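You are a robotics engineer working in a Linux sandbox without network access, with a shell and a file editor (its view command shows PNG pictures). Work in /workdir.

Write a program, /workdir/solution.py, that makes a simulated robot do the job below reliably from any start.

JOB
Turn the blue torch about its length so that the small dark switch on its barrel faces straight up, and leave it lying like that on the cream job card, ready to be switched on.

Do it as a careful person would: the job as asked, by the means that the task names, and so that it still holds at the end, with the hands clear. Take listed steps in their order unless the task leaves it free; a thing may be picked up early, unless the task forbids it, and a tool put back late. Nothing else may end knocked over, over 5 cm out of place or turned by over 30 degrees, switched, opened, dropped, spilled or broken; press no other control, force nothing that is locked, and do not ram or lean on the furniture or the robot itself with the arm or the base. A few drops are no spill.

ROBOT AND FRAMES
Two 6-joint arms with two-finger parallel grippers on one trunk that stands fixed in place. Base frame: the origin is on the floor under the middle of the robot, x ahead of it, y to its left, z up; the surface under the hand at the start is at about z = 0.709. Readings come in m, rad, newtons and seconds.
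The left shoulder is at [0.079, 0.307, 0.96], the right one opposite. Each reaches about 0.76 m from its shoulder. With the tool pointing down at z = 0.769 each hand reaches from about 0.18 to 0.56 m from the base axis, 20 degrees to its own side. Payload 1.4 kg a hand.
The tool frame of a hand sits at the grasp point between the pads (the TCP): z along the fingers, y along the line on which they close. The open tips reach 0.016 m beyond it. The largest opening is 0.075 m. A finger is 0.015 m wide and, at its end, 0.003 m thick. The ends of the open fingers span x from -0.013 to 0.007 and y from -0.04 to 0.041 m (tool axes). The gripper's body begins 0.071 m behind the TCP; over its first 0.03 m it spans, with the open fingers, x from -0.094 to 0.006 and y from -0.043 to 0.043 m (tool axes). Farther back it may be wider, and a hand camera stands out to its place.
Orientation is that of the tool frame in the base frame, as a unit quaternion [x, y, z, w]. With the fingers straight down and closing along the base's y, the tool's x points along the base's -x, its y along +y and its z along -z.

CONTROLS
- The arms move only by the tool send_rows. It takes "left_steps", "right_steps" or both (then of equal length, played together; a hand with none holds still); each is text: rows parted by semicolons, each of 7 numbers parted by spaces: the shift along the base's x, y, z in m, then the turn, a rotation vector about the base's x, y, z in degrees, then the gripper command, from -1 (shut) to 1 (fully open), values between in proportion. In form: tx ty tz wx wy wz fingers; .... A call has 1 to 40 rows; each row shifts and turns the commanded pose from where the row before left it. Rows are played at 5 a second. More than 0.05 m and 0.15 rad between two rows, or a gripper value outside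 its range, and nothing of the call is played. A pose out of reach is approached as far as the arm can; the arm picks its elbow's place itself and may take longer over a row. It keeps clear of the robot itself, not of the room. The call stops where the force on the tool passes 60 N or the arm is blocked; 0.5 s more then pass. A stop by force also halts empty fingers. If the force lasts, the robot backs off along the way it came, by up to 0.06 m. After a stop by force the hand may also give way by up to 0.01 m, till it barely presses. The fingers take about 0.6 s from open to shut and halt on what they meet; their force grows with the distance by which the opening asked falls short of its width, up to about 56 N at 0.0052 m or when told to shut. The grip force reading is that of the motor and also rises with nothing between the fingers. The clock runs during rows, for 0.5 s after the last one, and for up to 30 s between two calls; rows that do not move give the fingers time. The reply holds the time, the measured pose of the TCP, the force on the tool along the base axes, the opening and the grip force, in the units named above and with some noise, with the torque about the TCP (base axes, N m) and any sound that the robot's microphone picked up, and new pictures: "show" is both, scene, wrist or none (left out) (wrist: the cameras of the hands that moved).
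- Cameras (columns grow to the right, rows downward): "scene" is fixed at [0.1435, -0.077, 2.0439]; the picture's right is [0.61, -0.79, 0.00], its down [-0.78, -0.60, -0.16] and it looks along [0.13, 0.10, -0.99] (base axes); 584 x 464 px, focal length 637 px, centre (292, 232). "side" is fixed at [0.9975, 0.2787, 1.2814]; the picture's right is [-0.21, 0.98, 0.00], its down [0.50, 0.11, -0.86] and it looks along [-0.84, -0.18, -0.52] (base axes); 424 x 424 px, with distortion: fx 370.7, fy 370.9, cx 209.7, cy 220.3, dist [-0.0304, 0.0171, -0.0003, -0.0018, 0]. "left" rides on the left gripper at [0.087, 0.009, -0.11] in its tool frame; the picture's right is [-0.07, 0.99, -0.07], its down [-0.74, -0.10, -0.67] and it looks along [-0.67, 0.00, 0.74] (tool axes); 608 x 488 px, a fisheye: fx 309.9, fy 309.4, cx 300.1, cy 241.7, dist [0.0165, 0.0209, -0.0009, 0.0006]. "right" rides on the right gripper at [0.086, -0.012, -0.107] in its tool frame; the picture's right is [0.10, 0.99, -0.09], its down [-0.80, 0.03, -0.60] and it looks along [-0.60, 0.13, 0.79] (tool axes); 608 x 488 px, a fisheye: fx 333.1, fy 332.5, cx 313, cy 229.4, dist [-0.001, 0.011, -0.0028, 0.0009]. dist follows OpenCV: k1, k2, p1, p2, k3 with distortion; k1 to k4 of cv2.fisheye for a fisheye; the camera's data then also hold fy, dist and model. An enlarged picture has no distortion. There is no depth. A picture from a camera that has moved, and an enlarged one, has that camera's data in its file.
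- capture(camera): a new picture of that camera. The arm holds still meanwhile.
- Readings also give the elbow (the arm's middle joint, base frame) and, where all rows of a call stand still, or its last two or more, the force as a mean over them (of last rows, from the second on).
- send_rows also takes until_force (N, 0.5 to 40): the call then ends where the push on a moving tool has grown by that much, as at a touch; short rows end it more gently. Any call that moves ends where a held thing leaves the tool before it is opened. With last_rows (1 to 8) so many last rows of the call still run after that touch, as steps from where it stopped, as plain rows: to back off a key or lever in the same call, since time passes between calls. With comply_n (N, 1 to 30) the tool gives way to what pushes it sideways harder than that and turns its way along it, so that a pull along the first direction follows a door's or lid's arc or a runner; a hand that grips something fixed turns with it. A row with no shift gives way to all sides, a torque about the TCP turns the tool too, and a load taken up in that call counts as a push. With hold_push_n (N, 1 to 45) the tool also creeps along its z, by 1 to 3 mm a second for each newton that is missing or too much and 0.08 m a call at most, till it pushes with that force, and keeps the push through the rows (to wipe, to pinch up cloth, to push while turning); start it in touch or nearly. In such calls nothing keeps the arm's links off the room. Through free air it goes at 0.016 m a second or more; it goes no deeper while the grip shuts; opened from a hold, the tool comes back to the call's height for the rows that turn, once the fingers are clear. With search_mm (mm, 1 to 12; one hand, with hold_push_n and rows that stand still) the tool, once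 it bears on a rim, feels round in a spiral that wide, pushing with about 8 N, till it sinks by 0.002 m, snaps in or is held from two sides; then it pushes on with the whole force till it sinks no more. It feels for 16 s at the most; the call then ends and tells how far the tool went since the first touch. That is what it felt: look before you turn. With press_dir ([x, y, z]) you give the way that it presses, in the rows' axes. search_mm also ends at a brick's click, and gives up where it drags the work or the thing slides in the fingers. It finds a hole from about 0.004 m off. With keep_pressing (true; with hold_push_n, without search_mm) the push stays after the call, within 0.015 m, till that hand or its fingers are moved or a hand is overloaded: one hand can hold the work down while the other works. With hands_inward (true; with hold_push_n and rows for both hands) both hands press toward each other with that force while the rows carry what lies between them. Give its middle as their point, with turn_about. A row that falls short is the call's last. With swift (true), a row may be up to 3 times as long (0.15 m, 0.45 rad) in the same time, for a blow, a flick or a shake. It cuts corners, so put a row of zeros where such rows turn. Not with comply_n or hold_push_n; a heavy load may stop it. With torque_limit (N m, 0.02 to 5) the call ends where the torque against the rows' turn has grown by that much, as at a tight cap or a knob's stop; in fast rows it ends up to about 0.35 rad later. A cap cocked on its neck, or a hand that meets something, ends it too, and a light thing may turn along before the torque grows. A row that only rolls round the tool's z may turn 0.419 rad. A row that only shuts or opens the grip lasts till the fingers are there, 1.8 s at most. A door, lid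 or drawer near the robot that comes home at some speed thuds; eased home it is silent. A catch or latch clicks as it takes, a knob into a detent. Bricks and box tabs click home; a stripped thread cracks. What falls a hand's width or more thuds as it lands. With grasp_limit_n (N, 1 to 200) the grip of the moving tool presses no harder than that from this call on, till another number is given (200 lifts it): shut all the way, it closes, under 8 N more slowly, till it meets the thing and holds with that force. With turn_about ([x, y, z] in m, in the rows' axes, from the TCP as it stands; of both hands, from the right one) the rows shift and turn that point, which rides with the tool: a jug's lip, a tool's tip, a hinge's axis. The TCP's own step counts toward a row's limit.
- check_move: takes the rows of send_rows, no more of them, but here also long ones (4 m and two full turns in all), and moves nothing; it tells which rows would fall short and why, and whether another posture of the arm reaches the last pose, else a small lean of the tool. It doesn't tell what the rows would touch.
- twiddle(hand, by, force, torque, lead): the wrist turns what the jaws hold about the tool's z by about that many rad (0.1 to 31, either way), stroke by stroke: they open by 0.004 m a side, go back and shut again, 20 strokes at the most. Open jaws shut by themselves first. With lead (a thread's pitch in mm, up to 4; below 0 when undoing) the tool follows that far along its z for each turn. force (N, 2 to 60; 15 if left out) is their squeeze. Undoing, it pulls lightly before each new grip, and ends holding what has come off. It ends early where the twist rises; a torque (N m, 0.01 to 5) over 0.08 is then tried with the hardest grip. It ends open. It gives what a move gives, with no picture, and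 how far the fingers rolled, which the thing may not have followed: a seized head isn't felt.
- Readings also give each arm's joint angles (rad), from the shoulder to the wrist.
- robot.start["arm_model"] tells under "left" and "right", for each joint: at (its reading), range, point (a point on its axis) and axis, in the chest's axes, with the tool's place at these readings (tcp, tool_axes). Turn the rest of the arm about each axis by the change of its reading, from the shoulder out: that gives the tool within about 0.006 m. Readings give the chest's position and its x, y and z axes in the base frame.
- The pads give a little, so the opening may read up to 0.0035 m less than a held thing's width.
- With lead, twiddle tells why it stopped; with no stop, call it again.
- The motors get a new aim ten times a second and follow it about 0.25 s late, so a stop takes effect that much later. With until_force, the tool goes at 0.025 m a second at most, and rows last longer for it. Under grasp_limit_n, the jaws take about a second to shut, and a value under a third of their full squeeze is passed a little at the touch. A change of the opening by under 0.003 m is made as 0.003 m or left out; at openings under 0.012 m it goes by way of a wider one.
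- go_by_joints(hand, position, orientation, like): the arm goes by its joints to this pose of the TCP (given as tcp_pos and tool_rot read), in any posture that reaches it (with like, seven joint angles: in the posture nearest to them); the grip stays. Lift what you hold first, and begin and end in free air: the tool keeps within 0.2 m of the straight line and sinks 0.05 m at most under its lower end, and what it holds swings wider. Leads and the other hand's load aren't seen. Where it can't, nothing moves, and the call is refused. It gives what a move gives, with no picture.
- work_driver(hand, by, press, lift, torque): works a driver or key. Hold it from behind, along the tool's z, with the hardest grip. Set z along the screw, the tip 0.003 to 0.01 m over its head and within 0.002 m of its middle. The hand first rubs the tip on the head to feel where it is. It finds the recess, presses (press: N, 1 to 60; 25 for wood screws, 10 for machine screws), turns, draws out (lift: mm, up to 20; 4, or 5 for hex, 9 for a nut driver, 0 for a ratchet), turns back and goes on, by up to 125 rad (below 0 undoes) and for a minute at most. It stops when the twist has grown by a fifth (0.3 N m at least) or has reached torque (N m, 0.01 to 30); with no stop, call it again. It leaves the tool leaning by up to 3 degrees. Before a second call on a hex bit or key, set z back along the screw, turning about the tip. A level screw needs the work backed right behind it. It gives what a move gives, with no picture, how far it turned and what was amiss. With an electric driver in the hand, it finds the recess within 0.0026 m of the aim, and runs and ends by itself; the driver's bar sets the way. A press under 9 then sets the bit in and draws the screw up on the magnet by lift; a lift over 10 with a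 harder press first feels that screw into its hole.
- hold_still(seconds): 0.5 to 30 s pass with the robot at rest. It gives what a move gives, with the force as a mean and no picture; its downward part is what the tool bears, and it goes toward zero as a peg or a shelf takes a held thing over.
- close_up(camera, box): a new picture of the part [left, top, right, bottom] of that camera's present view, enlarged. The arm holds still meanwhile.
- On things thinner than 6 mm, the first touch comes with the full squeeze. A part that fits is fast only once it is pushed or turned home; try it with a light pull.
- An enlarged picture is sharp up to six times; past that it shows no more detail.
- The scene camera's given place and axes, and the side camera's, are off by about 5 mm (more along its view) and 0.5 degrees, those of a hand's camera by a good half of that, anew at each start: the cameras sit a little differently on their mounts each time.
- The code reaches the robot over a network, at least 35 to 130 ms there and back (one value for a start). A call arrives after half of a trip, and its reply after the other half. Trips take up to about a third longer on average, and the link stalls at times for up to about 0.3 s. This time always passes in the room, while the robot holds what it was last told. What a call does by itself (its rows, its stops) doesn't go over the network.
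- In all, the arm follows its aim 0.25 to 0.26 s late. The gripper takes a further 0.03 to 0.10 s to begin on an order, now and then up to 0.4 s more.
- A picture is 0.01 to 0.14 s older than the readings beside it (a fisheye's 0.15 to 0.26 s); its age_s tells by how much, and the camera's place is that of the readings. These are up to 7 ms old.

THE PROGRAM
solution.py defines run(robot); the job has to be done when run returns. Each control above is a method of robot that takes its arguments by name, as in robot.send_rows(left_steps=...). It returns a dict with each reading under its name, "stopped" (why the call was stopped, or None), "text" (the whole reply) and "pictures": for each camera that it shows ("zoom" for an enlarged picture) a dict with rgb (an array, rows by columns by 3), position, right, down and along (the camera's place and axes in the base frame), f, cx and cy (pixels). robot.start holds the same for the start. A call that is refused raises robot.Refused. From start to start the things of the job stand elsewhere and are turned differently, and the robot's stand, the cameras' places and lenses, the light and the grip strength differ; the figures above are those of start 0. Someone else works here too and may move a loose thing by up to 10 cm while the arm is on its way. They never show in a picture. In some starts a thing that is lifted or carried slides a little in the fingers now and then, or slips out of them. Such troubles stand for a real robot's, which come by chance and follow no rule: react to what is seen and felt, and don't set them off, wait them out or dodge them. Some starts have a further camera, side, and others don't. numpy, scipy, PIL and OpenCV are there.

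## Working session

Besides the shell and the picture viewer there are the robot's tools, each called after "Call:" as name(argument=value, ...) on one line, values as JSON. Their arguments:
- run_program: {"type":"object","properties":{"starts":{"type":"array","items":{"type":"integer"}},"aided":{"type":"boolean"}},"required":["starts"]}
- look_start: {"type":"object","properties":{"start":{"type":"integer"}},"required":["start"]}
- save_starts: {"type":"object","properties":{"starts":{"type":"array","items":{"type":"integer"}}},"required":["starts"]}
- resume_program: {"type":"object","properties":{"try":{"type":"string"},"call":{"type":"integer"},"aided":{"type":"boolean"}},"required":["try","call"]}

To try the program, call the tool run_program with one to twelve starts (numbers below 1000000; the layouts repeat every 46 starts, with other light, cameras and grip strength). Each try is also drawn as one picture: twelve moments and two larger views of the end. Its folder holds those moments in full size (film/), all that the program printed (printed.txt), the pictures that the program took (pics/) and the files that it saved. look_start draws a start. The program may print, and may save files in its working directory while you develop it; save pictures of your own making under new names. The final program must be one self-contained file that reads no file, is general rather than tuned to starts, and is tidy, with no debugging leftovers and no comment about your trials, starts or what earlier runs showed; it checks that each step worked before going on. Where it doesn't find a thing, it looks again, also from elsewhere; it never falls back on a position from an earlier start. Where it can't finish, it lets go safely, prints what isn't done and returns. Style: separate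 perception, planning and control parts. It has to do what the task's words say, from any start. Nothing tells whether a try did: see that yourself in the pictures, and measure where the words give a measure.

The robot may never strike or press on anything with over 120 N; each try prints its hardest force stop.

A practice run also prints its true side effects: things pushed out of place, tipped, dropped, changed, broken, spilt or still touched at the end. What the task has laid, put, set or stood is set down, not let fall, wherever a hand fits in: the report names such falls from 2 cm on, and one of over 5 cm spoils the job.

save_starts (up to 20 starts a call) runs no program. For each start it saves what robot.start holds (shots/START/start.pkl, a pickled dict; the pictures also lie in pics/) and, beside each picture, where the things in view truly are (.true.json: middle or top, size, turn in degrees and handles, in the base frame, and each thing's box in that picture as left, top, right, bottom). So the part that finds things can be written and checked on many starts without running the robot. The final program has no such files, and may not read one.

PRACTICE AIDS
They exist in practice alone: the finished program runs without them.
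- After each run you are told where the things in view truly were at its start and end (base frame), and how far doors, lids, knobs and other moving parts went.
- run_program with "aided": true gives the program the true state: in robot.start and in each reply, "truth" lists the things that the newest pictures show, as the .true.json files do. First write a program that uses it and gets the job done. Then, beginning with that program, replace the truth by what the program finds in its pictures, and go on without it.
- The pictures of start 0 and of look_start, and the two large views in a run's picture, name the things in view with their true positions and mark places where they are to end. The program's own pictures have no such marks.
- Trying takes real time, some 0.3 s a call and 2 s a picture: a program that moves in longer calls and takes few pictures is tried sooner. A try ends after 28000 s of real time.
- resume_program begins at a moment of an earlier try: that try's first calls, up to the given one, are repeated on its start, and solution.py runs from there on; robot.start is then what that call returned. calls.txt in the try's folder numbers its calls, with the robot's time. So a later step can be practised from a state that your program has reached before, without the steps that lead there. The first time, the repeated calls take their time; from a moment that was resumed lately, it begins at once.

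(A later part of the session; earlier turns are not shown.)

```bash
cd /workdir; sed -n 330,600p src/p1_perception.py
```

```text
    for angle in heading + np.arange(4) * np.pi / 2:
        outward = np.array([np.cos(angle), np.sin(angle)])
        side = (outward, (points @ outward).max(), False)
        edge = points[outer & (normals @ outward > np.cos(20 * DEG))]
        if len(edge) >= 12:
            dx, dy, *through = cv2.fitLine((edge / grain).astype(np.float32), cv2.DIST_WELSCH, 0.7, 0.01, 1e-4)[:, 0]
            normal = np.array([dy, -dx]) * np.sign(outward @ [dy, -dx])
            offset = normal @ through * grain
            on_line = edge[abs(edge @ normal - offset) < grain]
            if len(on_line) >= 12 and np.ptp(on_line @ [dx, dy]) > 0.03 and normal @ outward > np.cos(12 * DEG):
                side = (normal, offset, True)
        sides.append(side)
    return sides


def pale_blobs(view):
    """Bright patches at several thresholds; parts that only the torch divides count as one."""
    blue = ndimage.binary_dilation(view.tint > 0.08, iterations=3)
    for level in (1.45, 1.8, 2.3):
        pale = ndimage.binary_opening((view.light > level) & (abs(view.tint + 0.09) < 0.15))
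        pale = ndimage.binary_fill_holes(pale)
        yield from blobs(pale, 500)
        for blob in blobs(pale | blue, 500):
            if len(blobs(blob & pale, 60)) > 1:
                yield blob & pale


def find_card(view, bench, size, tolerance):
    """Corners of the printed cream rectangle of about that size, and whether all its edges were seen."""
    best, best_score = (None, False), -np.inf
    for blob in pale_blobs(view):
        sides = card_sides(view, blob, bench)
        if sides is None:
            continue
        normals, offsets, seen = map(np.array, zip(*sides))
        corners = np.array([[*np.linalg.solve(normals[[i - 1, i]], offsets[[i - 1, i]]), bench] for i in range(4)])
        if np.diff(Card.between(corners).size) > 0:
            corners = np.roll(corners, 1, axis=0)
        card = Card.between(corners)
        scale = card.size / size
        whole = seen.all() and abs(scale - 1).max() < tolerance and np.ptp(scale) < tolerance / 2
        if seen.sum() < 2 or scale.max() > 1 + tolerance or scale.prod() < 0.5:
            continue
        grid = np.mgrid[-0.44:0.45:0.02, -0.42:0.43:0.03, 0:1].reshape(3, -1).T * np.append(card.size, 0)
        pixels = view.project(apply(card.pose(), grid))
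        inside = sample(blob.astype(np.float32), pixels) > 0.99
        if inside.mean() < 0.4:
            continue
        pixels = pixels[inside]
        paper = cv2.morphologyEx(view.light, cv2.MORPH_CLOSE, np.ones((9, 9)))
        ink = np.mean(sample(view.light, pixels) < 0.88 * sample(paper, pixels))
        cream = -np.percentile(sample(view.tint, pixels), 25)
        score = 2 * whole + inside.mean() - np.ptp(scale) - abs(scale - 1).max()
        if ink > 0.03 and cream > 0.03 and np.median(sample(view.pink, pixels)) < 0.055 and score > best_score:
            best, best_score = (corners, whole), score
    return best


def consensus(levers, gaps, damping, tolerance=0.0008, least=30):
    """A small move for which levers @ move matches most gaps. A hidden edge makes a gap too small, but none too large."""
    def solve(rows):
        weights = np.swapaxes(levers[rows], -1, -2)
        return np.linalg.solve(weights @ levers[rows] + np.diag(damping ** 2), weights @ gaps[rows, None])[..., 0]

    if len(gaps) < least:
        return None
    guesses = solve(np.random.default_rng(0).integers(len(gaps), size=(500, 4))) @ levers.T
    agree = abs(gaps - guesses) < tolerance
    best = agree[np.argmax(agree.sum(1) - (gaps > guesses + 2 * tolerance).sum(1) - abs(guesses).max(1) / tolerance)]
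    return solve(best) if best.sum() >= least else None


def track_card(view, expected):
    """The card where it lies within a centimetre of the expected place, from whichever of its edges show."""
    corners = expected.landmarks()
    sides = np.roll(corners, -1, axis=0) - corners
    points = np.concatenate(corners + np.linspace(0.08, 0.92, 40)[:, None, None] * sides)
    outward = np.tile(unit(np.cross(sides, Z)), (40, 1))
    steps = np.arange(-0.015, 0.015, 0.0004)
    pixels = view.project(points[:, None] + steps[:, None] * outward[:, None])
    brightest_beyond = np.maximum.accumulate(sample(view.light, pixels)[:, ::-1], axis=1)[:, ::-1]
    fall = brightest_beyond[:, :-4] - brightest_beyond[:, 4:]
    clear = (view.frames(pixels) & (sample(view.tint, pixels) < 0.14)).all(1)
    clear &= fall.max(1) > 0.3 * brightest_beyond[:, 0]
    gaps = steps[2:-2][fall.argmax(1)][clear]
    rays = points - view.pose[:3, 3]
    levers = np.column_stack([outward[:, :2], -(outward * rays).sum(1) / rays[:, 2],
                              np.cross(points - expected.centre, outward)[:, 2]])[clear]
    move = consensus(levers, gaps, np.array([0.1, 0.1, 0.7, 0.005]))
    if move is None:
        return None
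    return replace(expected, centre=expected.centre + [*move[:2], 0], yaw=expected.yaw + move[3])


class Survey:
    """Bundle adjustment of joint offsets, camera mounts, bench height and the things' sizes and places.

    Each thing has a list of places: a sighting that contradicts the earlier ones opens a new place.
    """

    JOINT_SPREAD = np.array([1.5, 1.5, 2, 3, 3, 3.5]) * DEG
    PLAY_SPREAD = np.full(6, 0.15 * DEG)
    HAND_MOUNT_SPREAD = np.array([0.003] * 3 + [0.3 * DEG] * 3)
    FIXED_MOUNT_SPREAD = np.array([0.005, 0.005, 0.01] + [0.5 * DEG] * 3)
    PIXEL_NOISE = {"card": 0.4, "torch": 1.5}

    def __init__(self, arms, bench):
        self.arms = arms
        self.priors = {"bench": ([bench], [0.06]), "card size": (USUAL_CARD, (0.01, 0.007)),
                       "length": ([USUAL_LENGTH], [0.015])}
        self.priors.update({side: (np.zeros(6), self.JOINT_SPREAD) for side in arms})
        self.values = {name: np.array(mean) for name, (mean, _) in self.priors.items()}
        self.sightings = []
        self.places = {}
        self.misfit = 0.0

    @property
    def bench(self):
        return self.values["bench"][0]

    @property
    def length(self):
        return self.values["length"][0]

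    @property
    def card_size(self):
        return self.values["card size"]

    def joint_offsets(self, side):
        return self.values[side]

    def camera_pose(self, view, values=None):
        values = values or self.values
        mount = values.get(("mount", view.camera), np.zeros(6))
        pose = view.read_pose @ make_pose(mount[:3], Rotation.from_rotvec(mount[3:]))
        if view.joints is None:
            return pose
        joints = view.joints + values[view.camera] + values.get(view, 0)
        true, read = self.arms[view.camera].pose(np.array([joints, view.joints]))
        return true @ np.linalg.solve(read, pose)

    def thing(self, kind):
        return self._thing_at(self.places[kind], self.values) if kind in self.places else None

    def views_of(self, kind):
        """The views that show a thing at its latest place."""
        return [view for view, seen in self.sightings if self.places.get(kind) in seen]

    def add(self, view):
        """Use whatever the view shows in full; tells whether it showed anything that fits."""
        found = {}
        corners, whole = find_card(view, self.bench, self.card_size, 0.3)
        if whole:
            found["card"] = corners
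        torch = find_torch(view, self.bench, self.length, 0.75)
        if torch:
            found["torch"] = torch.landmarks()
        known = set(found) & set(self.places)
        for moved in (set(), {"torch"}, {"card"}, {"card", "torch"}):
            if found and moved <= known and self._try_adding(view, found, known - moved):
                return True
        return False

    def _try_adding(self, view, found, unmoved):
        priors, places, seen = dict(self.priors), dict(self.places), {}
        on_hand = view.joints is not None
        priors["mount", view.camera] = (np.zeros(6), self.HAND_MOUNT_SPREAD if on_hand else self.FIXED_MOUNT_SPREAD)
        if on_hand:
            priors[view] = (np.zeros(6), self.PLAY_SPREAD)
        for kind, points in found.items():
            yaw = angle_about(Z, X, points[0] - points[1] if kind == "card" else points[1] - points[0])
            if kind not in unmoved:
                places[kind] = (kind, len(self.sightings))
                count = 3 if kind == "card" else 5
                priors[places[kind]] = ([*points.mean(0)[:2], yaw, 0.03, RESTING_PITCH][:count],
                                        [0.3, 0.3, 1, 0.015, 1 * DEG][:count])
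            elif kind == "card" and np.cos(yaw - self.thing(kind).yaw) < 0:
                points = np.roll(points, 2, axis=0)
            seen[places[kind]] = view.bearings(points)
        sightings = self.sightings + [(view, seen)]
        values, misfit = self._solve(priors, sightings)
        print("  add", view.camera, list(found), unmoved, round(misfit - self.misfit, 1))
        if misfit > self.misfit + 60:
            return False
        self.priors, self.places, self.sightings, self.values, self.misfit = priors, places, sightings, values, misfit
        for earlier, _ in sightings:
            earlier.pose = self.camera_pose(earlier)
        return True

    @staticmethod
    def _thing_at(place, values):
        x, y, yaw, *rest = values[place]
        bench = values["bench"][0]
        if place[0] == "card":
            return Card(np.array([x, y, bench]), yaw, values["card size"])
        return Torch(np.array([x, y, bench + rest[0]]), yaw, rest[1], values["length"][0])

    def _solve(self, priors, sightings):
        means, spreads = (np.concatenate(part) for part in zip(*priors.values()))
        cuts = np.cumsum([len(mean) for mean, _ in priors.values()])

        def unpack(scaled):
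            return dict(zip(priors, np.split(means + scaled * spreads, cuts)))

        def residuals(scaled):
            values, errors = unpack(scaled), [scaled]
            places = {place for _, seen in sightings for place in seen}
            landmarks = {place: self._thing_at(place, values).landmarks() for place in places}
            for view, seen in sightings:
                camera = self.camera_pose(view, values)
                for place, bearings in seen.items():
                    expected = unit((landmarks[place] - camera[:3, 3]) @ camera[:3, :3])
                    errors.append((expected - bearings).ravel() * view.focal[0] / self.PIXEL_NOISE[place[0]])
            return np.concatenate(errors)

        start = np.concatenate([self.values.get(name, mean) for name, (mean, _) in priors.items()])
        result = least_squares(residuals, (start - means) / spreads, method="lm", ftol=1e-3)
        return unpack(result.x), 2 * result.cost


class Obstacles:
    """Distance to what may stand on the bench, from an overhead view.

    Dark areas count as trays. Coloured things, and whatever lies out of the picture ahead of the parked hands,
    count as being as tall as the picture allows.
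    """

    CELL = RIM_HEIGHT / 4
    TALLEST = 0.245
    PARKED_REACH = 0.39

    def __init__(self, view, card, torch):
        light = ndimage.median_filter(view.light, 5)
        dark = ndimage.binary_opening(light < 0.62 * np.median(light), iterations=2).astype(np.uint8)
        coloured = np.zeros_like(dark)
        for blob in blobs(ndimage.binary_opening((view.tint > 0.085) | (view.tint < -0.21), iterations=2), 200):
            blob = ndimage.binary_dilation(ndimage.binary_fill_holes(blob), iterations=3)
            if covered_share(view, blob, torch) < 0.2:
                cv2.fillConvexPoly(coloured, cv2.convexHull(cv2.findNonZero(blob.astype(np.uint8))), 1)
            else:
                dark[blob] = 0
        self.corner = np.array([0.1, -0.55, card.centre[2]])
        offsets = np.moveaxis(np.mgrid[:100, :122, :36], 0, -1) * self.CELL
        points = self.corner + offsets
        pixels = view.project(points)
        ahead = (points[..., 0] > self.PARKED_REACH) & (card.margin(points) < -0.04)
        heights = np.where(view.frames(pixels, 0), sample(self.TALLEST * coloured + RIM_HEIGHT * dark, pixels),
                           self.TALLEST * ahead)
        filled = offsets[..., 2] < np.minimum(heights, self.TALLEST) + self.CELL / 2
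        self.field = ndimage.distance_transform_edt(np.cumprod(filled, axis=2) == 0) * self.CELL

    def distance(self, points):
        cells = np.moveaxis((points - self.corner) / self.CELL, -1, 0)
        return ndimage.map_coordinates(self.field, cells, order=1, mode="nearest")

    def free_radius(self, points):
        """Level distance from points on the bench to the nearest tray or taller thing, up to a few centimetres."""
        above = points * [1, 1, 0] + (self.corner[2] + 2 * RIM_HEIGHT) * Z
        return np.sqrt(np.maximum(self.distance(above) ** 2 - RIM_HEIGHT ** 2, 0))


DEBUG = []
```

```bash
cd /workdir; cat src/p2_planning.py src/p3_control.py
```

```text
# ======================================================================
# Planning
# ======================================================================

# The torch rests on one of ten flats, and the switch sits over the edge between two of them. With the switch
# straight up the torch stands on an edge, and it stays there only if it is chocked: its heel, the lowest point of
# the head, stands on the bench hard by the card, and the head leans a little on the card's edge.
FLAT = 36 * DEG
BEST_REST = -FLAT / 2
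HEEL = np.array([-0.26, 0, -0.132])
CHOCK_LEANS = np.array([0.4, 3]) * DEG
CHOCK_TAIL_LIFT = 1 * DEG
CHOCK_CROSSINGS = np.array([20, 28, 36, 43]) * DEG
CHOCK_RUN_UP = 0.014
MOST_CHOCKS = 24
MOST_RESTS = 8
MOST_CARD_DRIFT = np.array([0.033, 20 * DEG])
MOST_LEAN = 27 * DEG
CARRY_HEIGHT = RIM_HEIGHT + 0.013
TURN_HEIGHT = 0.02

# Balls that cover the hand above its fingers, in the tool frame: (x, y, z, radius). The first is the camera.
HAND_BALLS = np.array([
    (0.09, 0, -0.125, 0.02), (0.04, 0, -0.13, 0.012), (-0.044, 0, -0.165, 0.055), (-0.044, 0, -0.24, 0.045),
    (-0.09, 0.04, -0.08, 0.02), (-0.09, -0.04, -0.08, 0.02), (-0.005, 0.04, -0.08, 0.018),
    (-0.005, -0.04, -0.08, 0.018), (-0.04, 0, -0.04, 0.02)])
SPINE = np.outer(np.array([0.08, 0.24, 0.5, 0.97]) - 0.5, X)
OPEN_TIPS = np.array([(0, 0.04, TIP_REACH), (0, -0.04, TIP_REACH)])


@dataclass(frozen=True)
class Part:
    """Where to hold the torch. Station and radius are in torch lengths; depths are of the fingertips past its axis."""
    station: float
    radius: float
    depth: float
    least_depth: float


WAIST = Part(0.46, 0.092, 0.0105, 0.003)
TAIL = Part(SWITCH_SPAN[1] + 0.1, 0.092, 0.0105, 0.003)
HEAD = Part(0.17, 0.132, 0.009, -0.005)


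@dataclass
class Placement:
    """pose is the torch's. A chocked torch crosses one of the card's long edges; any other lies on a flat."""
    pose: np.ndarray
    cost: float
    edge: int | None = None


@dataclass
class Grasp:
    """pose is the hand's, in the torch's level frame; onward is the best placement that the grasp allows."""
    part: Part
    lean: float
    depth: float
    pose: np.ndarray
    cost: float
    onward: Placement


class History:
    """What has been tried so far, and how far that has pushed the card (x, y, yaw)."""

    def __init__(self):
        self.failed_grasps, self.chocks = Counter(), Counter()
        self.card_drift = np.zeros(3)
        self.rests_in_a_row = 0
        self.chock_lean = CHOCK_LEANS.mean()

    def note_topple(self, onto_card):
        """Lean less after a chocked torch has toppled onto the card, and more after it has toppled away."""
        self.chock_lean = np.clip(self.chock_lean + (-0.35 if onto_card else 0.5) * DEG, *CHOCK_LEANS)

    @property
    def laid_down(self):
        return self.rests_in_a_row + self.chocks.total() > 0

    @property
    def spent(self):
        """How much of the allowance for attempts and for pushing the card is used up."""
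        drift = np.array([norm(self.card_drift[:2]), abs(self.card_drift[2])]) / MOST_CARD_DRIFT
        return max(self.chocks.total() / MOST_CHOCKS, self.rests_in_a_row / MOST_RESTS, *drift)


def hinge(shortfall):
    return np.maximum(shortfall, 0)


def roll_of(pose):
    return np.arctan2(pose[..., 2, 1], pose[..., 2, 2])


def nearest_rest(roll):
    return BEST_REST + np.round((roll - BEST_REST) / FLAT) * FLAT


def grid(*choices):
    return [column.ravel() for column in np.meshgrid(*choices, indexing="ij")]


def line(start, end, stride):
    """Poses at most stride metres and 3 * stride rad apart on the straight way to end, without start."""
    rotation = Rotation.from_matrix(end[:3, :3] @ start[:3, :3].T).as_rotvec()
    stretch = end[:3, 3] - start[:3, 3]
    share = np.linspace(0, 1, int(max(norm(stretch), norm(rotation) / 3) / stride) + 2)[1:]
    poses = turn(unit(rotation), share * norm(rotation)) @ start
    poses[:, :3, 3] = start[:3, 3] + np.outer(share, stretch)
    return poses


def upward(pose):
    """The way up in the plane of a hand's fingers."""
    across = pose[..., :3, 1]
    return unit(Z - across * across[..., 2:])


def raised(pose, height):
    return shift(*np.moveaxis(upward(pose) * height, -1, 0)) @ pose


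def hover(pose):
    """Where the hand's camera sees the whole torch that the hand holds at pose."""
    return raised(pose, 0.055) @ shift(z=-0.025)


class Planner:
    """Chooses poses for one arm. Poses are true ones; joint angles are as the arm reads them."""

    def __init__(self, arm, survey, history):
        self.arm, self.survey, self.history = arm, survey, history
        self.sign = SIDES[arm.side]
        self.obstacles = None
        self.random = np.random.default_rng(0)

    def joints_for(self, pose):
        return self.arm.solve(pose) - self.survey.joint_offsets(self.arm.side)

    def pose_at(self, joints):
        return self.arm.pose(joints + self.survey.joint_offsets(self.arm.side))

    def slack(self, pose):
        joints = self.arm.solve(pose)
        return np.minimum(self.arm.slack(joints - self.survey.joint_offsets(self.arm.side)),
                          self.arm.slack(joints) + 0.15)

    def room(self, pose):
        """Least distance of the hand from the bench and the robot itself."""
        centres = apply(pose, HAND_BALLS[:, :3])
        x, y, z = np.moveaxis(centres, -1, 0)
        base = self.arm.points[0]
        beam = np.maximum(x - base[0] - 0.095, z - self.arm.points[1, 2] + 0.095)
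        shoulder = np.hypot(x - base[0], y - base[1]) - 0.07
        return (np.min([z - self.survey.bench, beam, shoulder, x - base[0]], axis=0) - HAND_BALLS[:, 3]).min(-1)

    def clearance(self, pose):
        """Least distance of the hand from what may stand on the bench."""
        return (self.obstacles.distance(apply(pose, HAND_BALLS[:, :3])) - HAND_BALLS[:, 3]).min(-1)

    def free_air(self, pose):
        """Least distance of hand and open fingers from anything, wherever on the bench the torch may lie."""
        tips = apply(pose, OPEN_TIPS)
        under_tips = np.minimum(self.obstacles.distance(tips), tips[..., 2] - self.survey.bench - 0.06)
        return np.min([self.room(pose), self.clearance(pose), under_tips.min(-1)], axis=0)

    def effort(self, pose):
        """Cost of working at a pose and above it; infinite where the arm can't."""
        slack = np.min([self.slack(stop) for stop in (pose, hover(pose), shift(z=CARRY_HEIGHT) @ pose)], axis=0)
        room = np.minimum(self.room(pose), self.room(hover(pose)))
        cost = 6 * hinge(0.25 - slack) + 120 * hinge(0.015 - self.clearance(pose)) + 100 * hinge(0.025 - room)
        return np.where((slack > 0.015) & (room > 0.006), cost, np.inf)

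    def route(self, start, end):
        """Joint waypoints on a short curve to end that keeps clear of things."""
        if self.obstacles is None:
            return [end]
        bulges = self.random.normal(size=(200, 6)) * np.outer(np.linspace(0, 1, 200), [0.1, 0.4, 0.4, 0.4, 0.1, 0])
        share = np.linspace(0, 1, 25)[:, None, None]
        joints = start + share * (end - start) + 4 * share * (1 - share) * bulges
        danger = 300 * hinge(0.045 - self.free_air(self.pose_at(joints))) + 100 * hinge(0.03 - self.arm.slack(joints))
        costs = (norm(np.diff(joints, axis=0)) * (1 + danger[1:] ** 2)).sum(0)
        return joints[1:, costs.argmin()]

    def reach(self, pose):
        return norm((pose[:3, 3] - self.arm.points[0])[:2])

    def _inward(self, pose):
        return unit((self.arm.points[0] - pose[:3, 3]) * [1, 1, 0])

    def way_down(self, pose):
        """The direction in which to aim the soft arm so that it presses straight down when it meets the bench."""
        return unit(np.clip(2.5 * self.reach(pose) - 0.5, 0, 0.9) * self._inward(pose) - Z)

    def way_up(self, pose):
        """Poses that take the fingers off the torch, drawn back toward the shoulder where the arm is too short."""
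        pulls = shift(*np.outer(self._inward(pose), np.arange(0, 0.04, 0.004)))
        options = pulls @ np.array([raised(pose, 0.03), hover(pose)])[:, None]
        return options[[0, 1], np.minimum(self.slack(options), 0).argmax(1)]

    def _about_base(self, radius, bearing, height, pitch, lean=0.0, spin=0.0):
        base = shift(*self.arm.points[0, :2]) @ turn(Z, bearing) @ shift(radius, 0, height)
        return base @ turn(Y, -pitch) @ turn(X, lean) @ turn(Z, spin) @ FINGERS_DOWN

    def lookouts(self):
        """High postures near the shoulder from which the hand's camera sweeps the bench; the first is for parking."""
        radius, bearing, rise, pitch = np.transpose([
            (0.21, 23, 0.04, 0), (0.3, -25, 0.1, 30), (0.25, -35, 0.06, 8), (0.26, -65, 0.08, 15)])
        height = self.arm.points[1, 2] + rise
        return self.arm.solve(self._about_base(radius, self.sign * bearing * DEG, height, pitch * DEG))

    def viewpoint(self, card, torch, earlier, least_height):
        """Joint angles, unlike the earlier ones, at which the hand's camera sees the card and if it can the torch."""
        toward = angle_about(Z, X, card.centre - self.arm.points[0])
        low = [0.2, toward - 0.6, self.survey.bench + least_height, -0.2, -0.55, -1.5]
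        high = [0.6, toward + 0.6, self.survey.bench + 0.32, 1.0, 0.55, 1.5]
        poses = self._about_base(*self.random.uniform(low, high, (20000, 6)).T)
        outward = self.sign * poses[:, 1, 3]
        safe = (self.slack(poses) > 0.12) & (self.free_air(poses) > 0.04) & (outward > -0.12) & (outward < 0.38)
        poses = np.concatenate([poses[safe], self.pose_at(self.lookouts())])
        joints = self.joints_for(poses)
        novelty = np.min([norm(joints - other) for other in earlier], axis=0)
        framing = 12 * np.minimum(self._view_margin(poses, card.landmarks()), least_height)
        framing += 0.5 * (self._view_margin(poses, torch.landmarks()) > 0.12)
        return joints[np.argmax(np.minimum(novelty, 1.5) + framing - 4 * norm(poses[:, :3, 3] - card.centre))]

    @staticmethod
    def _view_margin(poses, points):
        """Least angle by which points stay inside the hand camera's picture and clear of the gripper."""
        x, y, z = np.moveaxis(unit(apply(np.linalg.inv(poses), points) - HAND_BALLS[0, :3]), -1, 0)
        down, aside = np.arctan2(-x, z), abs(np.arcsin(y))
        past_gripper = np.maximum(0.6 - down, aside - 0.75 * down + 0.1)
        return np.min([down + 0.02, 0.8 - aside, past_gripper], axis=0).min(-1)

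    def lies_open(self, torch, card):
        """Whether no tray's wall can be in the fingers' way."""
        barrel = torch.axis_points([WAIST.station, TAIL.station])
        return card.margin(barrel).min() > 0 or self.obstacles.free_radius(barrel).min() > 0.04

    def grasps(self, torch, card):
        """Grasps from which the torch can be put down again, best first.

        Leaning by half a flat at taking and the other way at putting down rolls the torch on by one flat.
        Beside a wall only upright fingers fit round the barrel, and only leaning ones get at the head.
        """
        if self.lies_open(torch, card):
            barrel_costs, head_costs = (0, 0.3), (14, 14)
        else:
            barrel_costs, head_costs = (0, 22), (26, 14)
        flip, pitch = grid([0, np.pi], np.arange(-10, 56, 4) * DEG)
        grasps = []
        for lean in (0, -FLAT / 2, FLAT / 2):
            switch_at_finger = abs(np.cos(torch.roll - lean)) < np.sin(42 * DEG)
            for part, part_costs in ((TAIL if switch_at_finger else WAIST, barrel_costs), (HEAD, head_costs)):
                depth = part.depth - 0.01 * abs(lean)
                poses = (shift((part.station - 0.5) * torch.length) @ turn(X, lean) @ turn(Z, flip) @ turn(Y, -pitch)
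                         @ FINGERS_DOWN @ shift(z=depth / np.cos(pitch) - TIP_REACH))
                costs = self.effort(torch.level_pose() @ poses) + flip / 2 + abs(pitch - 18 * DEG)
                costs += part_costs[lean != 0] + 5 * self.history.failed_grasps[part, lean]
                for pose, cost in zip(poses[np.isfinite(costs)], costs[np.isfinite(costs)]):
                    for onward in self.placements(turn(X, -torch.roll) @ pose, torch, card, 1):
                        grasps.append(Grasp(part, lean, depth, pose, cost + onward.cost, onward))
        return sorted(grasps, key=lambda grasp: grasp.cost)

    def placements(self, hold, torch, card, count):
        """So many of the best ways to put the torch down. hold is the hand's pose in the torch's frame."""
        upright = -angle_about(X, Z, -hold[:3, 2])
        options = [self._rests(upright, torch, card)]
        if abs(upright) < MOST_LEAN and self.history.laid_down and self.history.spent < 1:
            options.append(self._chocks(upright, torch, card))
        poses, costs, edges = map(np.concatenate, zip(*options))
        roll = roll_of(poses)
        next_grasp = poses @ turn(X, np.copysign(FLAT / 2, roll) - roll + upright) @ hold
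        swing = abs(angle_about(Z, torch.pose()[:3, 0], poses[:, :3, 0]))
        costs += np.where(swing < 100 * DEG, 0.3 * swing, np.inf) + 25 * norm((poses[:, :3, 3] - card.centre)[:, :2])
        costs += self.effort(poses @ hold) + np.minimum(self.effort(next_grasp) / 2, 3)
        costs += 300 * hinge(0.025 - self.obstacles.free_radius(apply(poses, SPINE * torch.length))).sum(-1)
        return [Placement(poses[i], costs[i], edges[i]) for i in np.argsort(costs)[:count] if np.isfinite(costs[i])]

    def _rests(self, upright, torch, card):
        """Poses on a flat: on the card or, for the other arm to go on from, between the arms."""
        rests = nearest_rest(upright) + FLAT * np.array([-1, 0, 1])
        along, aside = grid(np.array([-0.22, -0.15, -0.09, -0.04, 0.05]) * torch.length, [0, -0.02, 0.02])
        roll, swing = grid(rests[abs(rests - upright) < MOST_LEAN], np.arange(-90, 91, 10) * DEG)
        heading = turn(Z, torch.yaw + swing)
        on_card = shift(*card.centre) @ heading @ shift(along, aside)[:, None]
        between_arms = shift(*grid([0.35, 0.5], [-0.08, -0.02]), card.centre[2])[:, None] @ heading
        poses = (np.concatenate([on_card, between_arms]) @ shift(z=RESTING_HEIGHT * torch.length)
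                 @ turn(Y, RESTING_PITCH) @ turn(X, roll))
        overhang = hinge(0.012 - card.margin(apply(poses, SPINE * torch.length)))
        wanted = BEST_REST if self.history.spent >= 1 else 0
        costs = 20 + np.minimum(overhang @ [10, 150, 900, 100], 40) + 12 * abs(wrap(roll - wanted)) / FLAT
        return poses.reshape(-1, 4, 4), costs.ravel(), np.full(costs.size, None)

    def _chocks(self, upright, torch, card):
        """Poses with the switch up, the heel at an edge of the card and the barrel over the card."""
        edge, way, crossing, along = grid([-1, 1], [-1, 1], CHOCK_CROSSINGS, [-0.025, -0.012, 0, 0.012])
        heel = HEEL * torch.length
        across = -card.size[1] / 2 - heel[0] * np.sin(crossing)
        poses = (card.pose() @ turn(Z, edge * np.pi / 2) @ shift(across, way * along, RESTING_HEIGHT * torch.length)
                 @ turn(Z, way * (np.pi / 2 - crossing)) @ turn(Y, RESTING_PITCH)
                 @ turn(Y, -CHOCK_TAIL_LIFT, heel) @ turn(X, way * self.history.chock_lean, heel))
        from_corner = card.size[0] / 2 - abs(along + heel[0] * np.cos(crossing))
        drift = self.history.card_drift
        drifted = np.column_stack([card.inward(edge)[:, :2] @ drift[:2], way * drift[2]]) / MOST_CARD_DRIFT
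        costs = drifted @ [3, 2] + 0.3 * np.array([self.history.chocks[self.arm.side, index] for index in edge])
        costs += 100 * abs(across) + 8 * (abs(upright) > FLAT / 3)
        return poses, np.where(from_corner > 0.01, costs, np.inf), edge


# ======================================================================
# Control
# ======================================================================

GRIP_FORCE = 40
JOINT_FRICTION = np.array([0.1, 0.65, 0.4, 0.2, 0.25, 0.15]) * DEG
JOINT_STIFFNESS = np.array([80, 80, 80, 10, 10, 10])
FRICTION_ONSET = 0.6 * DEG
TRIM_GAIN = 0.6
MOST_TRIM = 3.5 * DEG
CREEP_STEP = 0.004
DRAG_STEP = 0.0015
DRAG_FORCE = 3


class Setback(Exception):
    """A step did not work; the job looks again and retries."""


class Hand:
    """Moves one arm.

    Its soft joints stop short of their aim. So each is aimed ahead in the way it is heading,
    and a trim takes up what the tool still misses its goal by.
    """

    def __init__(self, robot, planner):
        self.robot, self.planner = robot, planner
        self.arm, self.side = planner.arm, planner.arm.side
        self.opening, self.heading = FULL_OPENING, np.zeros(6)
        self._read(robot.start)
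        self._aim_where_it_is()

    @property
    def pose(self):
        return self.planner.pose_at(self.joints)

    @property
    def miss(self):
        return (self.planner.pose_at(self.goal) - self.pose)[:3, 3]

    def _read(self, reply):
        rotation = Rotation.from_quat(reply[f"{self.side}_tool_rot"])
        self.joints = self.arm.solve(make_pose(reply[f"{self.side}_tcp_pos"], rotation))
        self.width = reply[f"{self.side}_grip_width"]

    def _aim_where_it_is(self):
        self.goal, self.trim = self.joints, np.zeros(6)
        self.aim = self.arm.pose(self.joints + JOINT_FRICTION * self.heading)

    def _rows(self, aims):
        aims = np.array([self.aim, *aims])
        rotations = Rotation.from_matrix(aims[:, :3, :3])
        turns = (rotations[1:] * rotations[:-1].inv()).as_rotvec(degrees=True)
        fingers = np.full(len(turns), 2 * self.opening / FULL_OPENING - 1)
        rows = np.column_stack([np.diff(aims[:, :3, 3], axis=0), turns, fingers])
        return {f"{self.side}_steps": "; ".join(" ".join(f"{value:.6f}" for value in row) for row in rows)}

    def _send(self, aims, **options):
        for first in range(0, len(aims), 40):
            batch = aims[first:first + 40]
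            reply = self.robot.send_rows(**self._rows(batch), **options)
            self._read(reply)
            self.aim = batch[-1]
            if reply["stopped"]:
                self.heading = np.zeros(6)
                self._aim_where_it_is()
                raise Setback(f"the {self.side} arm stopped: {reply['stopped']}")

    def _follow(self, waypoints, pace, trim):
        """Ease through joint waypoints at about pace rad a row while the trim changes to the given one."""
        waypoints = np.vstack([self.goal, waypoints])
        distance = np.append(0, np.cumsum(abs(np.diff(waypoints, axis=0)).max(1) + 1e-6))
        aims = [self.aim]
        for share in np.sin(np.linspace(0, np.pi / 2, int(distance[-1] / pace) + 3)[1:]) ** 2:
            joints = np.array([np.interp(share * distance[-1], distance, angles) for angles in waypoints.T])
            self.heading = np.clip(self.heading + (joints - self.goal) / FRICTION_ONSET, -1, 1)
            self.goal = joints
            ahead = JOINT_FRICTION * self.heading + self.trim + share * (trim - self.trim)
            aims.extend(line(aims[-1], self.arm.pose(np.clip(joints + ahead, *self.arm.limits.T)), 0.045))
        self.trim = trim
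        self._send([*aims[1:], aims[-1]])

    def can_reach(self, poses):
        reply = self.robot.check_move(**self._rows(self.arm.pose(self.planner.joints_for(np.array(poses)))))
        return f"{self.side} hand would fall short" not in reply

    def travel(self, joints):
        self._follow(self.planner.route(self.goal, joints), 0.085, np.zeros(6))
        miss = norm(self.miss)
        self._aim_where_it_is()
        if miss > 0.05:
            raise Setback(f"the {self.side} arm did not get where it was sent")

    def glide(self, *poses):
        poses = np.array(poses)
        if self.planner.slack(poses).min() < -0.05:
            raise Setback(f"the {self.side} arm can't follow its path")
        trim = self.trim + TRIM_GAIN * np.linalg.pinv(self.arm.jacobian(self.goal)) @ self.miss
        self._follow(self.planner.joints_for(poses), 0.04, np.clip(trim, -MOST_TRIM, MOST_TRIM))

    def settle(self, pose, tolerance):
        """Go to a pose till the miss along each of the tool's axes is within tolerance."""
        for _ in range(6):
            self.glide(pose)
            if (abs(self.miss @ pose[:3, :3]) < tolerance).all():
                return

    def creep(self, pose, direction):
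        """Go to a pose along a direction in short steps; gives the distance left where something holds the hand up."""
        def left():
            return (pose - self.pose)[:3, 3] @ direction

        def strain():
            return (self.aim - self.arm.pose(self.joints + JOINT_FRICTION * self.heading))[:3, 3] @ direction

        most_strain = 0.004 + 0.03 * self.planner.reach(pose) ** 2
        asked, strains = left(), [strain()]
        for _ in range(int(asked / CREEP_STEP) + 6):
            asked = max(asked - CREEP_STEP, 0)
            self.glide(shift(*(-asked * direction)) @ pose)
            held_up = left() - asked > 0.002 and strain() - np.median(strains) > most_strain
            if held_up or left() < 0.0015:
                break
            strains.append(strain())
        return left()

    def drag(self, start, end, point):
        """Press a point of the load, given in the tool frame, on the bench and slide it along."""
        way = unit((end - start)[:3, 3])
        trim = self.trim + DRAG_FORCE * (0.3 * way - Z) @ self.arm.jacobian(self.goal, point) / JOINT_STIFFNESS
        for pose in [start, *line(start, end, DRAG_STEP)]:
            self._follow([self.planner.joints_for(pose)], 0.04, trim)
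            lag = apply(pose - self.pose, point[None])[0]
            if (end - pose)[:3, 3] @ way + lag @ way < 0:
                break
            error = self.planner.joints_for(shift(z=-lag[2]) @ pose) - self.joints
            trim = np.clip(trim + TRIM_GAIN * error, -2 * MOST_TRIM, 2 * MOST_TRIM)

    def relax(self):
        """Stop pressing on whatever the hand touches."""
        self.goal, self.heading = self.joints, np.zeros(6)
        self._follow([self.goal], 0.04, np.zeros(6))

    def open_to(self, opening):
        self.opening = min(opening, FULL_OPENING)
        self._send([self.aim] * 2)

    def shut(self):
        self.opening = 0.0
        self._send([self.aim] * 4, grasp_limit_n=GRIP_FORCE)
```

```bash
cd /workdir; ls runs | tail -20; ls runs/025_start14; wc runs/025_start14/printed.txt; grep -v -E "settle|  add|hold \[0. 0. 0.\]" runs/025_start14/printed.txt | cut -c1-190 | head -150
```

```text
022_start22
022_start26
022_start7
023_start0
023_start22
023_start26
024_start0
024_start26
025_start1
025_start10
025_start11
025_start12
025_start13
025_start14
025_start3
025_start4
025_start5
025_start6
025_start8
025_start9
calls.txt
film
film.png
pics
printed.txt
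solution.py
  853  7694 47909 runs/025_start14/printed.txt
[7] v3 side torch [0.722 0.105 0.805] yaw -2.0 pitch 3.0 roll 20.2 | err [-5.1 -2.6 -7.7] 0.0 tilt 0  
survey bench 0.7827 L 0.1881 [0.1592 0.1127] | err card [-5.8 -3.8 -4.3] size [1.2 0.7] L 0.985
[37] v3 side torch [0.737 0.104 0.804] yaw -2.1 pitch 2.9 roll 20.3 | err [ 9.7 -4.1 -9.5] -0.1 tilt 0  
survey bench 0.7801 L 0.1876 [0.1584 0.1125] | err card [ 9.  -4.3 -6.9] size [0.4 0.5] L 0.982
   left [ 0.9  0.6  1.8 -7.5  0.   1.5] [ 2.7 -0.7 -4.6] [0.1 0.4 0.2]
grasp left pitch 50 lean 18 flip False at 0.17 cost 41.8 open False
[41] v10 left torch [0.727 0.099 0.807] yaw -1.8 pitch 3.1 roll 20.3 | err [ 0.3 -8.7 -6.2] 0.2 tilt 0 unseen sc 0.99
[45] v11 left torch [0.727 0.1   0.806] yaw -1.7 pitch 2.9 roll 20.3 | err [-0.2 -7.5 -6.6] 0.3 tilt 0 unseen sc 0.96
      creep [-0.7  0.1  0.4] F [-3.1, 1.0, -0.7] w 0.0530 [0.787, 0.838]
      shut 0.254 L F [-4.4, 1.2, 0.4] w 0.0477
      v12 left card False [ 0.592 -0.098  0.78 ] -113.9 | err [ 9.  -4.3 -6.9]
      v13 scene card True [ 0.592 -0.098  0.78 ] -113.9 | err [ 9.  -4.3 -6.9]
  place edge None cost 26.8 [ 0.591 -0.091  0.802] yaw -82.2 pitch 3.0 roll 18.0 
      v14 left card True [ 0.592 -0.101  0.78 ] -114.0 | err [ 9.  -6.7 -6.9]
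      creep [-0.3 -0.  -0.2] F [0.2, 0.3, -0.8] w 0.0477 [0.789, 0.845]
      creep [ 16.2 -10.6  22.8] F [6.4, -3.0, -1.3] w 0.0477 [0.787, 0.841]
      relax F [4.3, -1.2, -0.9] w 0.0477 tilt 1
      v15 left card True [ 0.597 -0.092  0.78 ] -113.2 | err [13.7  1.8 -7.9]
[117] v15 left torch [ 0.592 -0.091  0.798] yaw -82.5 pitch 3.3 roll 18.0 | err [ 15.5  -0.8 -14.7] 0.5 tilt 0  sc 0.97
grasp left pitch 50 lean 18 flip False at 0.46 cost 7.5 open True
[121] v16 left torch [ 0.586 -0.094  0.8  ] yaw -82.8 pitch 3.3 roll 18.7 | err [ 10.1  -4.1 -12.8] 0.2 tilt 0  sc 0.79
[124] v17 left torch [ 0.583 -0.095  0.802] yaw -82.8 pitch 3.0 roll 18.7 | err [  7.   -4.7 -10.8] 0.2 tilt 0 unseen sc 0.95
      creep [-2.6  0.3 -2.6] F [-10.0, 5.1, 0.3] w 0.0467 [0.788, 0.838]
      shut 0.172 L F [-3.5, 3.0, 0.2] w 0.0323
      v18 left card True [ 0.588 -0.098  0.78 ] -114.4 | err [ 6.9 -4.6 -7.9]
  place edge 1 cost 5.7 [ 0.568 -0.087  0.803] yaw -71.4 pitch 2.0 roll -1.7 
      v19 left card True [ 0.589 -0.099  0.78 ] -114.1 | err [ 7.8 -5.9 -7.9]
      creep [ 1.6 -0.5  1.2] F [-0.8, 0.6, -2.1] w 0.0323 [0.783, 0.849]
      drag [-2.2 -0.5  1.5] F [-8.4, 4.0, 0.0] w 0.0323 tilt 20
      relax F [0.0, 0.5, 1.0] w 0.0323 tilt 20
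      v20 left card True [ 0.594 -0.099  0.78 ] -114.1 | err [ 8.6 -4.5 -6.9]
[176] v20 left torch [ 0.572 -0.085  0.804] yaw -71.8 pitch 3.3 roll -14.5 | err [ 5.4 -2.2 -8.8] -1.8 tilt 36  sc 0.93
grasp left pitch 50 lean 0 flip False at 0.46 cost 16.0 open True
[179] v21 left torch [ 0.57  -0.086  0.803] yaw -72.0 pitch 3.4 roll -18.1 | err [  3.2  -3.2 -10.3] -2.0 tilt 36  sc 1.00
[182] v22 left torch [ 0.567 -0.088  0.805] yaw -72.1 pitch 3.1 roll -18.1 | err [ 0.  -5.3 -7.8] -2.1 tilt 36 unseen sc 1.00
      creep [ 0.  -0.   1.3] F [1.6, -0.7, 1.2] w 0.0470 [0.777, 0.849]
      shut 0.178 L F [1.0, -0.6, 2.2] w 0.0334
      v23 left card True [ 0.591 -0.106  0.78 ] -114.7 | err [  5.6 -10.9  -7.9]
  place edge 1 cost 14.8 [ 0.57  -0.096  0.803] yaw -71.7 pitch 2.0 roll -1.3 
      v24 left card True [ 0.593 -0.101  0.78 ] -114.3 | err [ 7.7 -6.2 -7.9]
      creep [-1.2  0.6 -2.7] F [-2.2, 0.9, -1.4] w 0.0334 [0.783, 0.849]
      drag [-0.1 -1.5 -2.8] F [-8.0, 4.3, 0.1] w 0.0334 tilt 19
      relax F [-5.0, 3.4, -0.5] w 0.0334 tilt 20
      v25 left card True [ 0.601 -0.104  0.78 ] -114.0 | err [11.2 -4.7 -6.9]
[236] v25 left torch [ 0.582 -0.092  0.799] yaw -72.3 pitch 3.3 roll -12.3 | err [  9.8  -3.9 -14.1] -2.3 tilt 36  sc 0.73
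grasp left pitch 54 lean 0 flip False at 0.46 cost 21.4 open True
[240] v26 left torch [ 0.576 -0.09   0.803] yaw -72.2 pitch 3.3 roll -17.9 | err [ 4.3 -1.6 -9.7] -2.2 tilt 36  sc 0.81
[243] v27 left torch [ 0.574 -0.092  0.803] yaw -72.1 pitch 3.1 roll -17.9 | err [  1.9  -4.  -10.1] -2.1 tilt 36 unseen sc 0.94
      creep [-2.   1.  -4.3] F [-7.6, 3.9, 0.7] w 0.0467 [0.777, 0.849]
      shut 0.199 L F [-7.7, 4.1, 0.5] w 0.0374
      relax F [-5.6, 4.1, 1.0] w 0.0374 tilt 36
Trying again: the fingers did not close on the torch.
[270] v28 scene torch [ 0.58  -0.091  0.802] yaw -72.1 pitch 1.5 roll -19.4 | err [  6.7  -3.  -10.7] -2.1 tilt 36  sc 0.94
      v28 scene card True [ 0.601 -0.104  0.78 ] -114.0 | err [11.2 -4.7 -6.9]
grasp left pitch 50 lean 0 flip False at 0.46 cost 23.3 open True
[280] v29 left torch [ 0.574 -0.093  0.804] yaw -72.5 pitch 3.2 roll -17.3 | err [ 1.2 -5.  -8.8] -2.5 tilt 36  sc 1.00
[286] v30 left torch [ 0.572 -0.094  0.811] yaw -72.2 pitch 2.6 roll -17.3 | err [-0.9 -5.9 -1.9] -2.2 tilt 36 unseen sc 0.95
      creep [-2.5 -0.4 -4.4] F [-13.8, 7.5, 1.5] w 0.0371 [0.777, 0.849]
      shut 0.180 L F [-7.4, 4.4, 0.0] w 0.0338
      v31 left card True [ 0.596 -0.11   0.78 ] -115.1 | err [  7.3 -12.5  -6.9]
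  place edge 1 cost 16.4 [ 0.576 -0.1    0.803] yaw -72.1 pitch 2.0 roll -1.0 
      v32 left card True [ 0.597 -0.104  0.78 ] -115.1 | err [ 6.9 -6.4 -6.9]
      creep [-0.1  0.1 -2.2] F [-1.8, 2.0, -1.4] w 0.0338 [0.785, 0.849]
      drag [-0.8 -0.1 -3.5] F [-6.5, 3.4, -1.0] w 0.0338 tilt 19
      relax F [-5.8, 3.8, -0.4] w 0.0338 tilt 19
      v33 left card True [ 0.606 -0.107  0.78 ] -114.8 | err [10.5 -5.6 -7.9]
[339] v33 left torch [ 0.587 -0.093  0.799] yaw -73.3 pitch 3.3 roll -10.8 | err [  8.9  -4.9 -13.6] -2.3 tilt 36  sc 0.71
grasp left pitch 46 lean 0 flip False at 0.17 cost 22.8 open True
[344] v34 left torch [ 0.58  -0.092  0.801] yaw -73.4 pitch 3.7 roll -18.1 | err [  1.6  -4.1 -12. ] -2.4 tilt 36  sc 1.00
[348] v35 left torch [ 0.581 -0.093  0.804] yaw -73.4 pitch 3.2 roll -18.1 | err [ 3.1 -4.7 -9. ] -2.4 tilt 36 unseen sc 1.00
      creep [-0.7  0.7 -2.7] F [2.1, -0.4, 0.9] w 0.0618 [0.777, 0.849]
      shut 0.266 L F [-7.4, 3.2, 0.8] w 0.0498
      v36 left card True [ 0.602 -0.112  0.78 ] -116.1 | err [  8.  -12.3  -7.9]
  place edge 1 cost 16.4 [ 0.582 -0.102  0.803] yaw -73.1 pitch 2.0 roll -0.7 
      v37 left card True [ 0.604 -0.105  0.78 ] -115.7 | err [ 9.9 -5.  -7.9]
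  place edge 1 cost 16.2 [ 0.583 -0.095  0.803] yaw -72.7 pitch 2.0 roll -0.6 
      v38 left card True [ 0.606 -0.102  0.78 ] -115.5 | err [11.6 -1.7 -7.9]
      creep [-2.1  1.2 -1.4] F [-0.7, -0.2, -1.9] w 0.0498 [0.782, 0.849]
      drag [-0.1 -0.7 -2.6] F [-5.8, 3.1, -0.4] w 0.0498 tilt 18
      relax F [-1.9, 1.0, -0.3] w 0.0498 tilt 18
      v39 left card True [ 0.608 -0.103  0.78 ] -115.8 | err [ 9.2 -0.2 -6.9]
[407] v39 left torch [ 0.594 -0.091  0.798] yaw -73.1 pitch 3.4 roll -0.5 | err [ 10.5  -4.3 -14.9] -2.1 tilt 36 unseen sc 0.93
[434] v40 scene torch [ 0.59  -0.091  0.801] yaw -72.9 pitch 1.6 roll -19.5 | err [  6.8  -3.9 -11.6] -1.9 tilt 36  sc 0.93
      v40 scene card True [ 0.608 -0.103  0.78 ] -115.8 | err [ 9.2 -0.2 -6.9]
grasp left pitch 46 lean 18 flip False at 0.46 cost 30.9 open True
[444] v41 left torch [ 0.59  -0.093  0.799] yaw -73.2 pitch 3.4 roll -16.3 | err [  7.   -5.6 -13.9] -2.2 tilt 36  sc 0.76
[448] v42 left torch [ 0.586 -0.093  0.803] yaw -73.1 pitch 3.2 roll -16.3 | err [ 3.3 -5.7 -9.8] -2.1 tilt 36 unseen sc 0.95
      creep [ 0.1 -0.9  1.2] F [-5.8, 4.0, 0.5] w 0.0467 [0.777, 0.849]
      shut 0.172 L F [-6.8, 3.8, 0.1] w 0.0322
      v43 left card True [ 0.606 -0.11   0.78 ] -116.0 | err [ 8.4 -8.4 -7.9]
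  place edge None cost 30.7 [ 0.601 -0.094  0.802] yaw -73.0 pitch 3.0 roll -18.0 
      v44 left card False [ 0.606 -0.11   0.78 ] -116.0 | err [ 8.4 -8.4 -7.9]
      v45 scene card False [ 0.606 -0.11   0.78 ] -116.0 | err [ 8.4 -8.4 -7.9]
      v46 side card True [ 0.606 -0.11   0.78 ] -116.0 | err [ 8.4 -8.4 -7.9]
      creep [-1.3  0.7 -1.1] F [-2.5, 0.5, -1.8] w 0.0322 [0.777, 0.852]
      creep [ 15.5 -10.8  24.6] F [7.6, -5.0, -1.6] w 0.0322 [0.777, 0.851]
      relax F [2.5, -1.2, 1.2] w 0.0322 tilt 35
      v47 left card True [ 0.607 -0.107  0.78 ] -116.3 | err [ 9.3 -5.3 -7.9]
[490] v47 left torch [ 0.603 -0.089  0.801] yaw -72.7 pitch 3.3 roll -12.0 | err [  8.4  -4.7 -12.3] -1.7 tilt 36  sc 0.74
grasp left pitch 50 lean 0 flip False at 0.17 cost 31.7 open True
[494] v48 left torch [ 0.601 -0.085  0.803] yaw -72.5 pitch 3.3 roll -12.0 | err [ 5.5 -1.3 -9.7] -1.5 tilt 36 unseen sc 1.00
[500] v49 left torch [ 0.598 -0.088  0.804] yaw -72.9 pitch 3.2 roll -12.0 | err [ 2.8 -3.9 -9.3] -1.9 tilt 36 unseen sc 0.99
      creep [-0.   0.1 -0.8] F [-0.4, -0.3, 1.1] w 0.0611 [0.777, 0.849]
      shut 0.266 L F [-6.4, 2.8, 0.5] w 0.0499
      v50 left card False [ 0.607 -0.107  0.78 ] -116.3 | err [10.3 -6.3 -7.9]
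      v51 scene card True [ 0.607 -0.107  0.78 ] -116.3 | err [10.3 -6.3 -7.9]
  place edge 1 cost 17.2 [ 0.587 -0.097  0.803] yaw -73.3 pitch 2.0 roll -0.6 
      v52 left card True [ 0.606 -0.104  0.78 ] -116.3 | err [ 9.  -3.1 -7.9]
      creep [-0.6  0.2 -1.2] F [-0.9, 0.5, -1.5] w 0.0499 [0.784, 0.849]
      drag [-0.2 -1.  -3.6] F [-6.6, 3.7, 0.1] w 0.0499 tilt 18
      relax F [1.3, -0.1, -0.2] w 0.0499 tilt 18
      v53 left card True [ 0.609 -0.103  0.78 ] -116.8 | err [ 9.3  1.4 -7.9]
[555] v53 left torch [ 0.581 -0.098  0.798] yaw -73.1 pitch 3.2 roll -0.8 | err [ 13.   -2.5 -15.5] -0.1 tilt 0 unseen sc 1.00
[583] v54 scene torch [ 0.577 -0.098  0.803] yaw -72.9 pitch 1.3 roll 19.7 | err [  9.2  -2.8 -10.5] 0.1 tilt 0  sc 1.00
      v54 scene card True [ 0.609 -0.103  0.78 ] -116.8 | err [ 9.3  1.4 -7.9]
Trying again: the right hand's camera did not see the card.
[657] v79 scene torch [ 0.573 -0.104  0.792] yaw -73.2 pitch 1.4 roll 19.6 | err [  5.3  -9.1 -20.5] -0.2 tilt 0  sc 1.00
      v79 scene card True [ 0.605 -0.113  0.777] -117.1 | err [  5.   -8.9 -10.7]
Trying again: the right hand's camera did not see the card.
[736] v104 scene torch [ 0.572 -0.105  0.794] yaw -73.3 pitch 1.4 roll 19.5 | err [  3.7 -10.1 -19. ] -0.3 tilt 0  sc 1.00
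      v104 scene card True [ 0.605 -0.113  0.777] -117.1 | err [  5.   -8.9 -10.7]
Trying again: the right hand's camera did not see the card.
[824] v128 scene torch [ 0.57  -0.106  0.796] yaw -73.4 pitch 1.4 roll 19.5 | err [  2.  -10.9 -17.4] -0.4 tilt 0  sc 1.00
      v128 scene card True [ 0.605 -0.113  0.777] -117.1 | err [  5.   -8.9 -10.7]
Trying again: the right hand's camera did not see the card.
[935] v153 scene torch [ 0.57  -0.106  0.796] yaw -73.3 pitch 1.4 roll 19.4 | err [  1.6 -11.5 -17.4] -0.3 tilt 0  sc 1.00
      v153 scene card True [ 0.605 -0.113  0.777] -117.1 | err [  5.   -8.9 -10.7]
Trying again: the right hand's camera did not see the card.
[1051] v178 scene torch [ 0.569 -0.107  0.796] yaw -73.4 pitch 1.5 roll 19.5 | err [  0.8 -11.7 -16.7] -0.4 tilt 0  sc 1.00
      v178 scene card True [ 0.605 -0.113  0.777] -117.1 | err [  5.   -8.9 -10.7]
Trying again: the right hand's camera did not see the card.
[1183] v203 scene torch [ 0.568 -0.107  0.796] yaw -73.4 pitch 1.6 roll 19.5 | err [  0.3 -12.2 -17.5] -0.4 tilt 0  sc 1.00
      v203 scene card True [ 0.605 -0.113  0.777] -117.1 | err [  5.   -8.9 -10.7]
Trying again: the right hand's camera did not see the card.
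[1326] v228 scene torch [ 0.568 -0.107  0.796] yaw -73.4 pitch 1.5 roll 19.4 | err [  0.1 -12.2 -17. ] -0.4 tilt 0  sc 1.00
      v228 scene card True [ 0.605 -0.113  0.777] -117.1 | err [  5.   -8.9 -10.7]
Trying again: the right hand's camera did not see the card.
[1490] v253 scene torch [ 0.568 -0.107  0.796] yaw -73.4 pitch 1.5 roll 19.5 | err [ -0.3 -12.4 -16.5] -0.4 tilt 0  sc 1.00
      v253 scene card True [ 0.605 -0.113  0.777] -117.1 | err [  5.   -8.9 -10.7]
Trying again: the right hand's camera did not see the card.
[1667] v278 scene torch [ 0.568 -0.107  0.797] yaw -73.4 pitch 1.5 roll 19.4 | err [ -0.5 -12.4 -16.3] -0.4 tilt 0  sc 1.00
      v278 scene card True [ 0.605 -0.113  0.777] -117.1 | err [  5.   -8.9 -10.7]
Trying again: the right hand's camera did not see the card.
[1872] v303 scene torch [ 0.567 -0.108  0.797] yaw -73.4 pitch 1.5 roll 19.4 | err [ -0.7 -12.5 -15.9] -0.4 tilt 0  sc 1.00
      v303 scene card True [ 0.605 -0.113  0.777] -117.1 | err [  5.   -8.9 -10.7]
Trying again: the right hand's camera did not see the card.
[2116] v328 scene torch [ 0.567 -0.107  0.797] yaw -73.4 pitch 1.5 roll 19.4 | err [ -0.8 -12.5 -15.9] -0.4 tilt 0  sc 1.00
      v328 scene card True [ 0.605 -0.113  0.777] -117.1 | err [  5.   -8.9 -10.7]
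Trying again: the right hand's camera did not see the card.
[2393] v353 scene torch [ 0.567 -0.108  0.797] yaw -73.4 pitch 1.6 roll 19.5 | err [ -0.9 -12.5 -15.6] -0.4 tilt 0  sc 1.00
```

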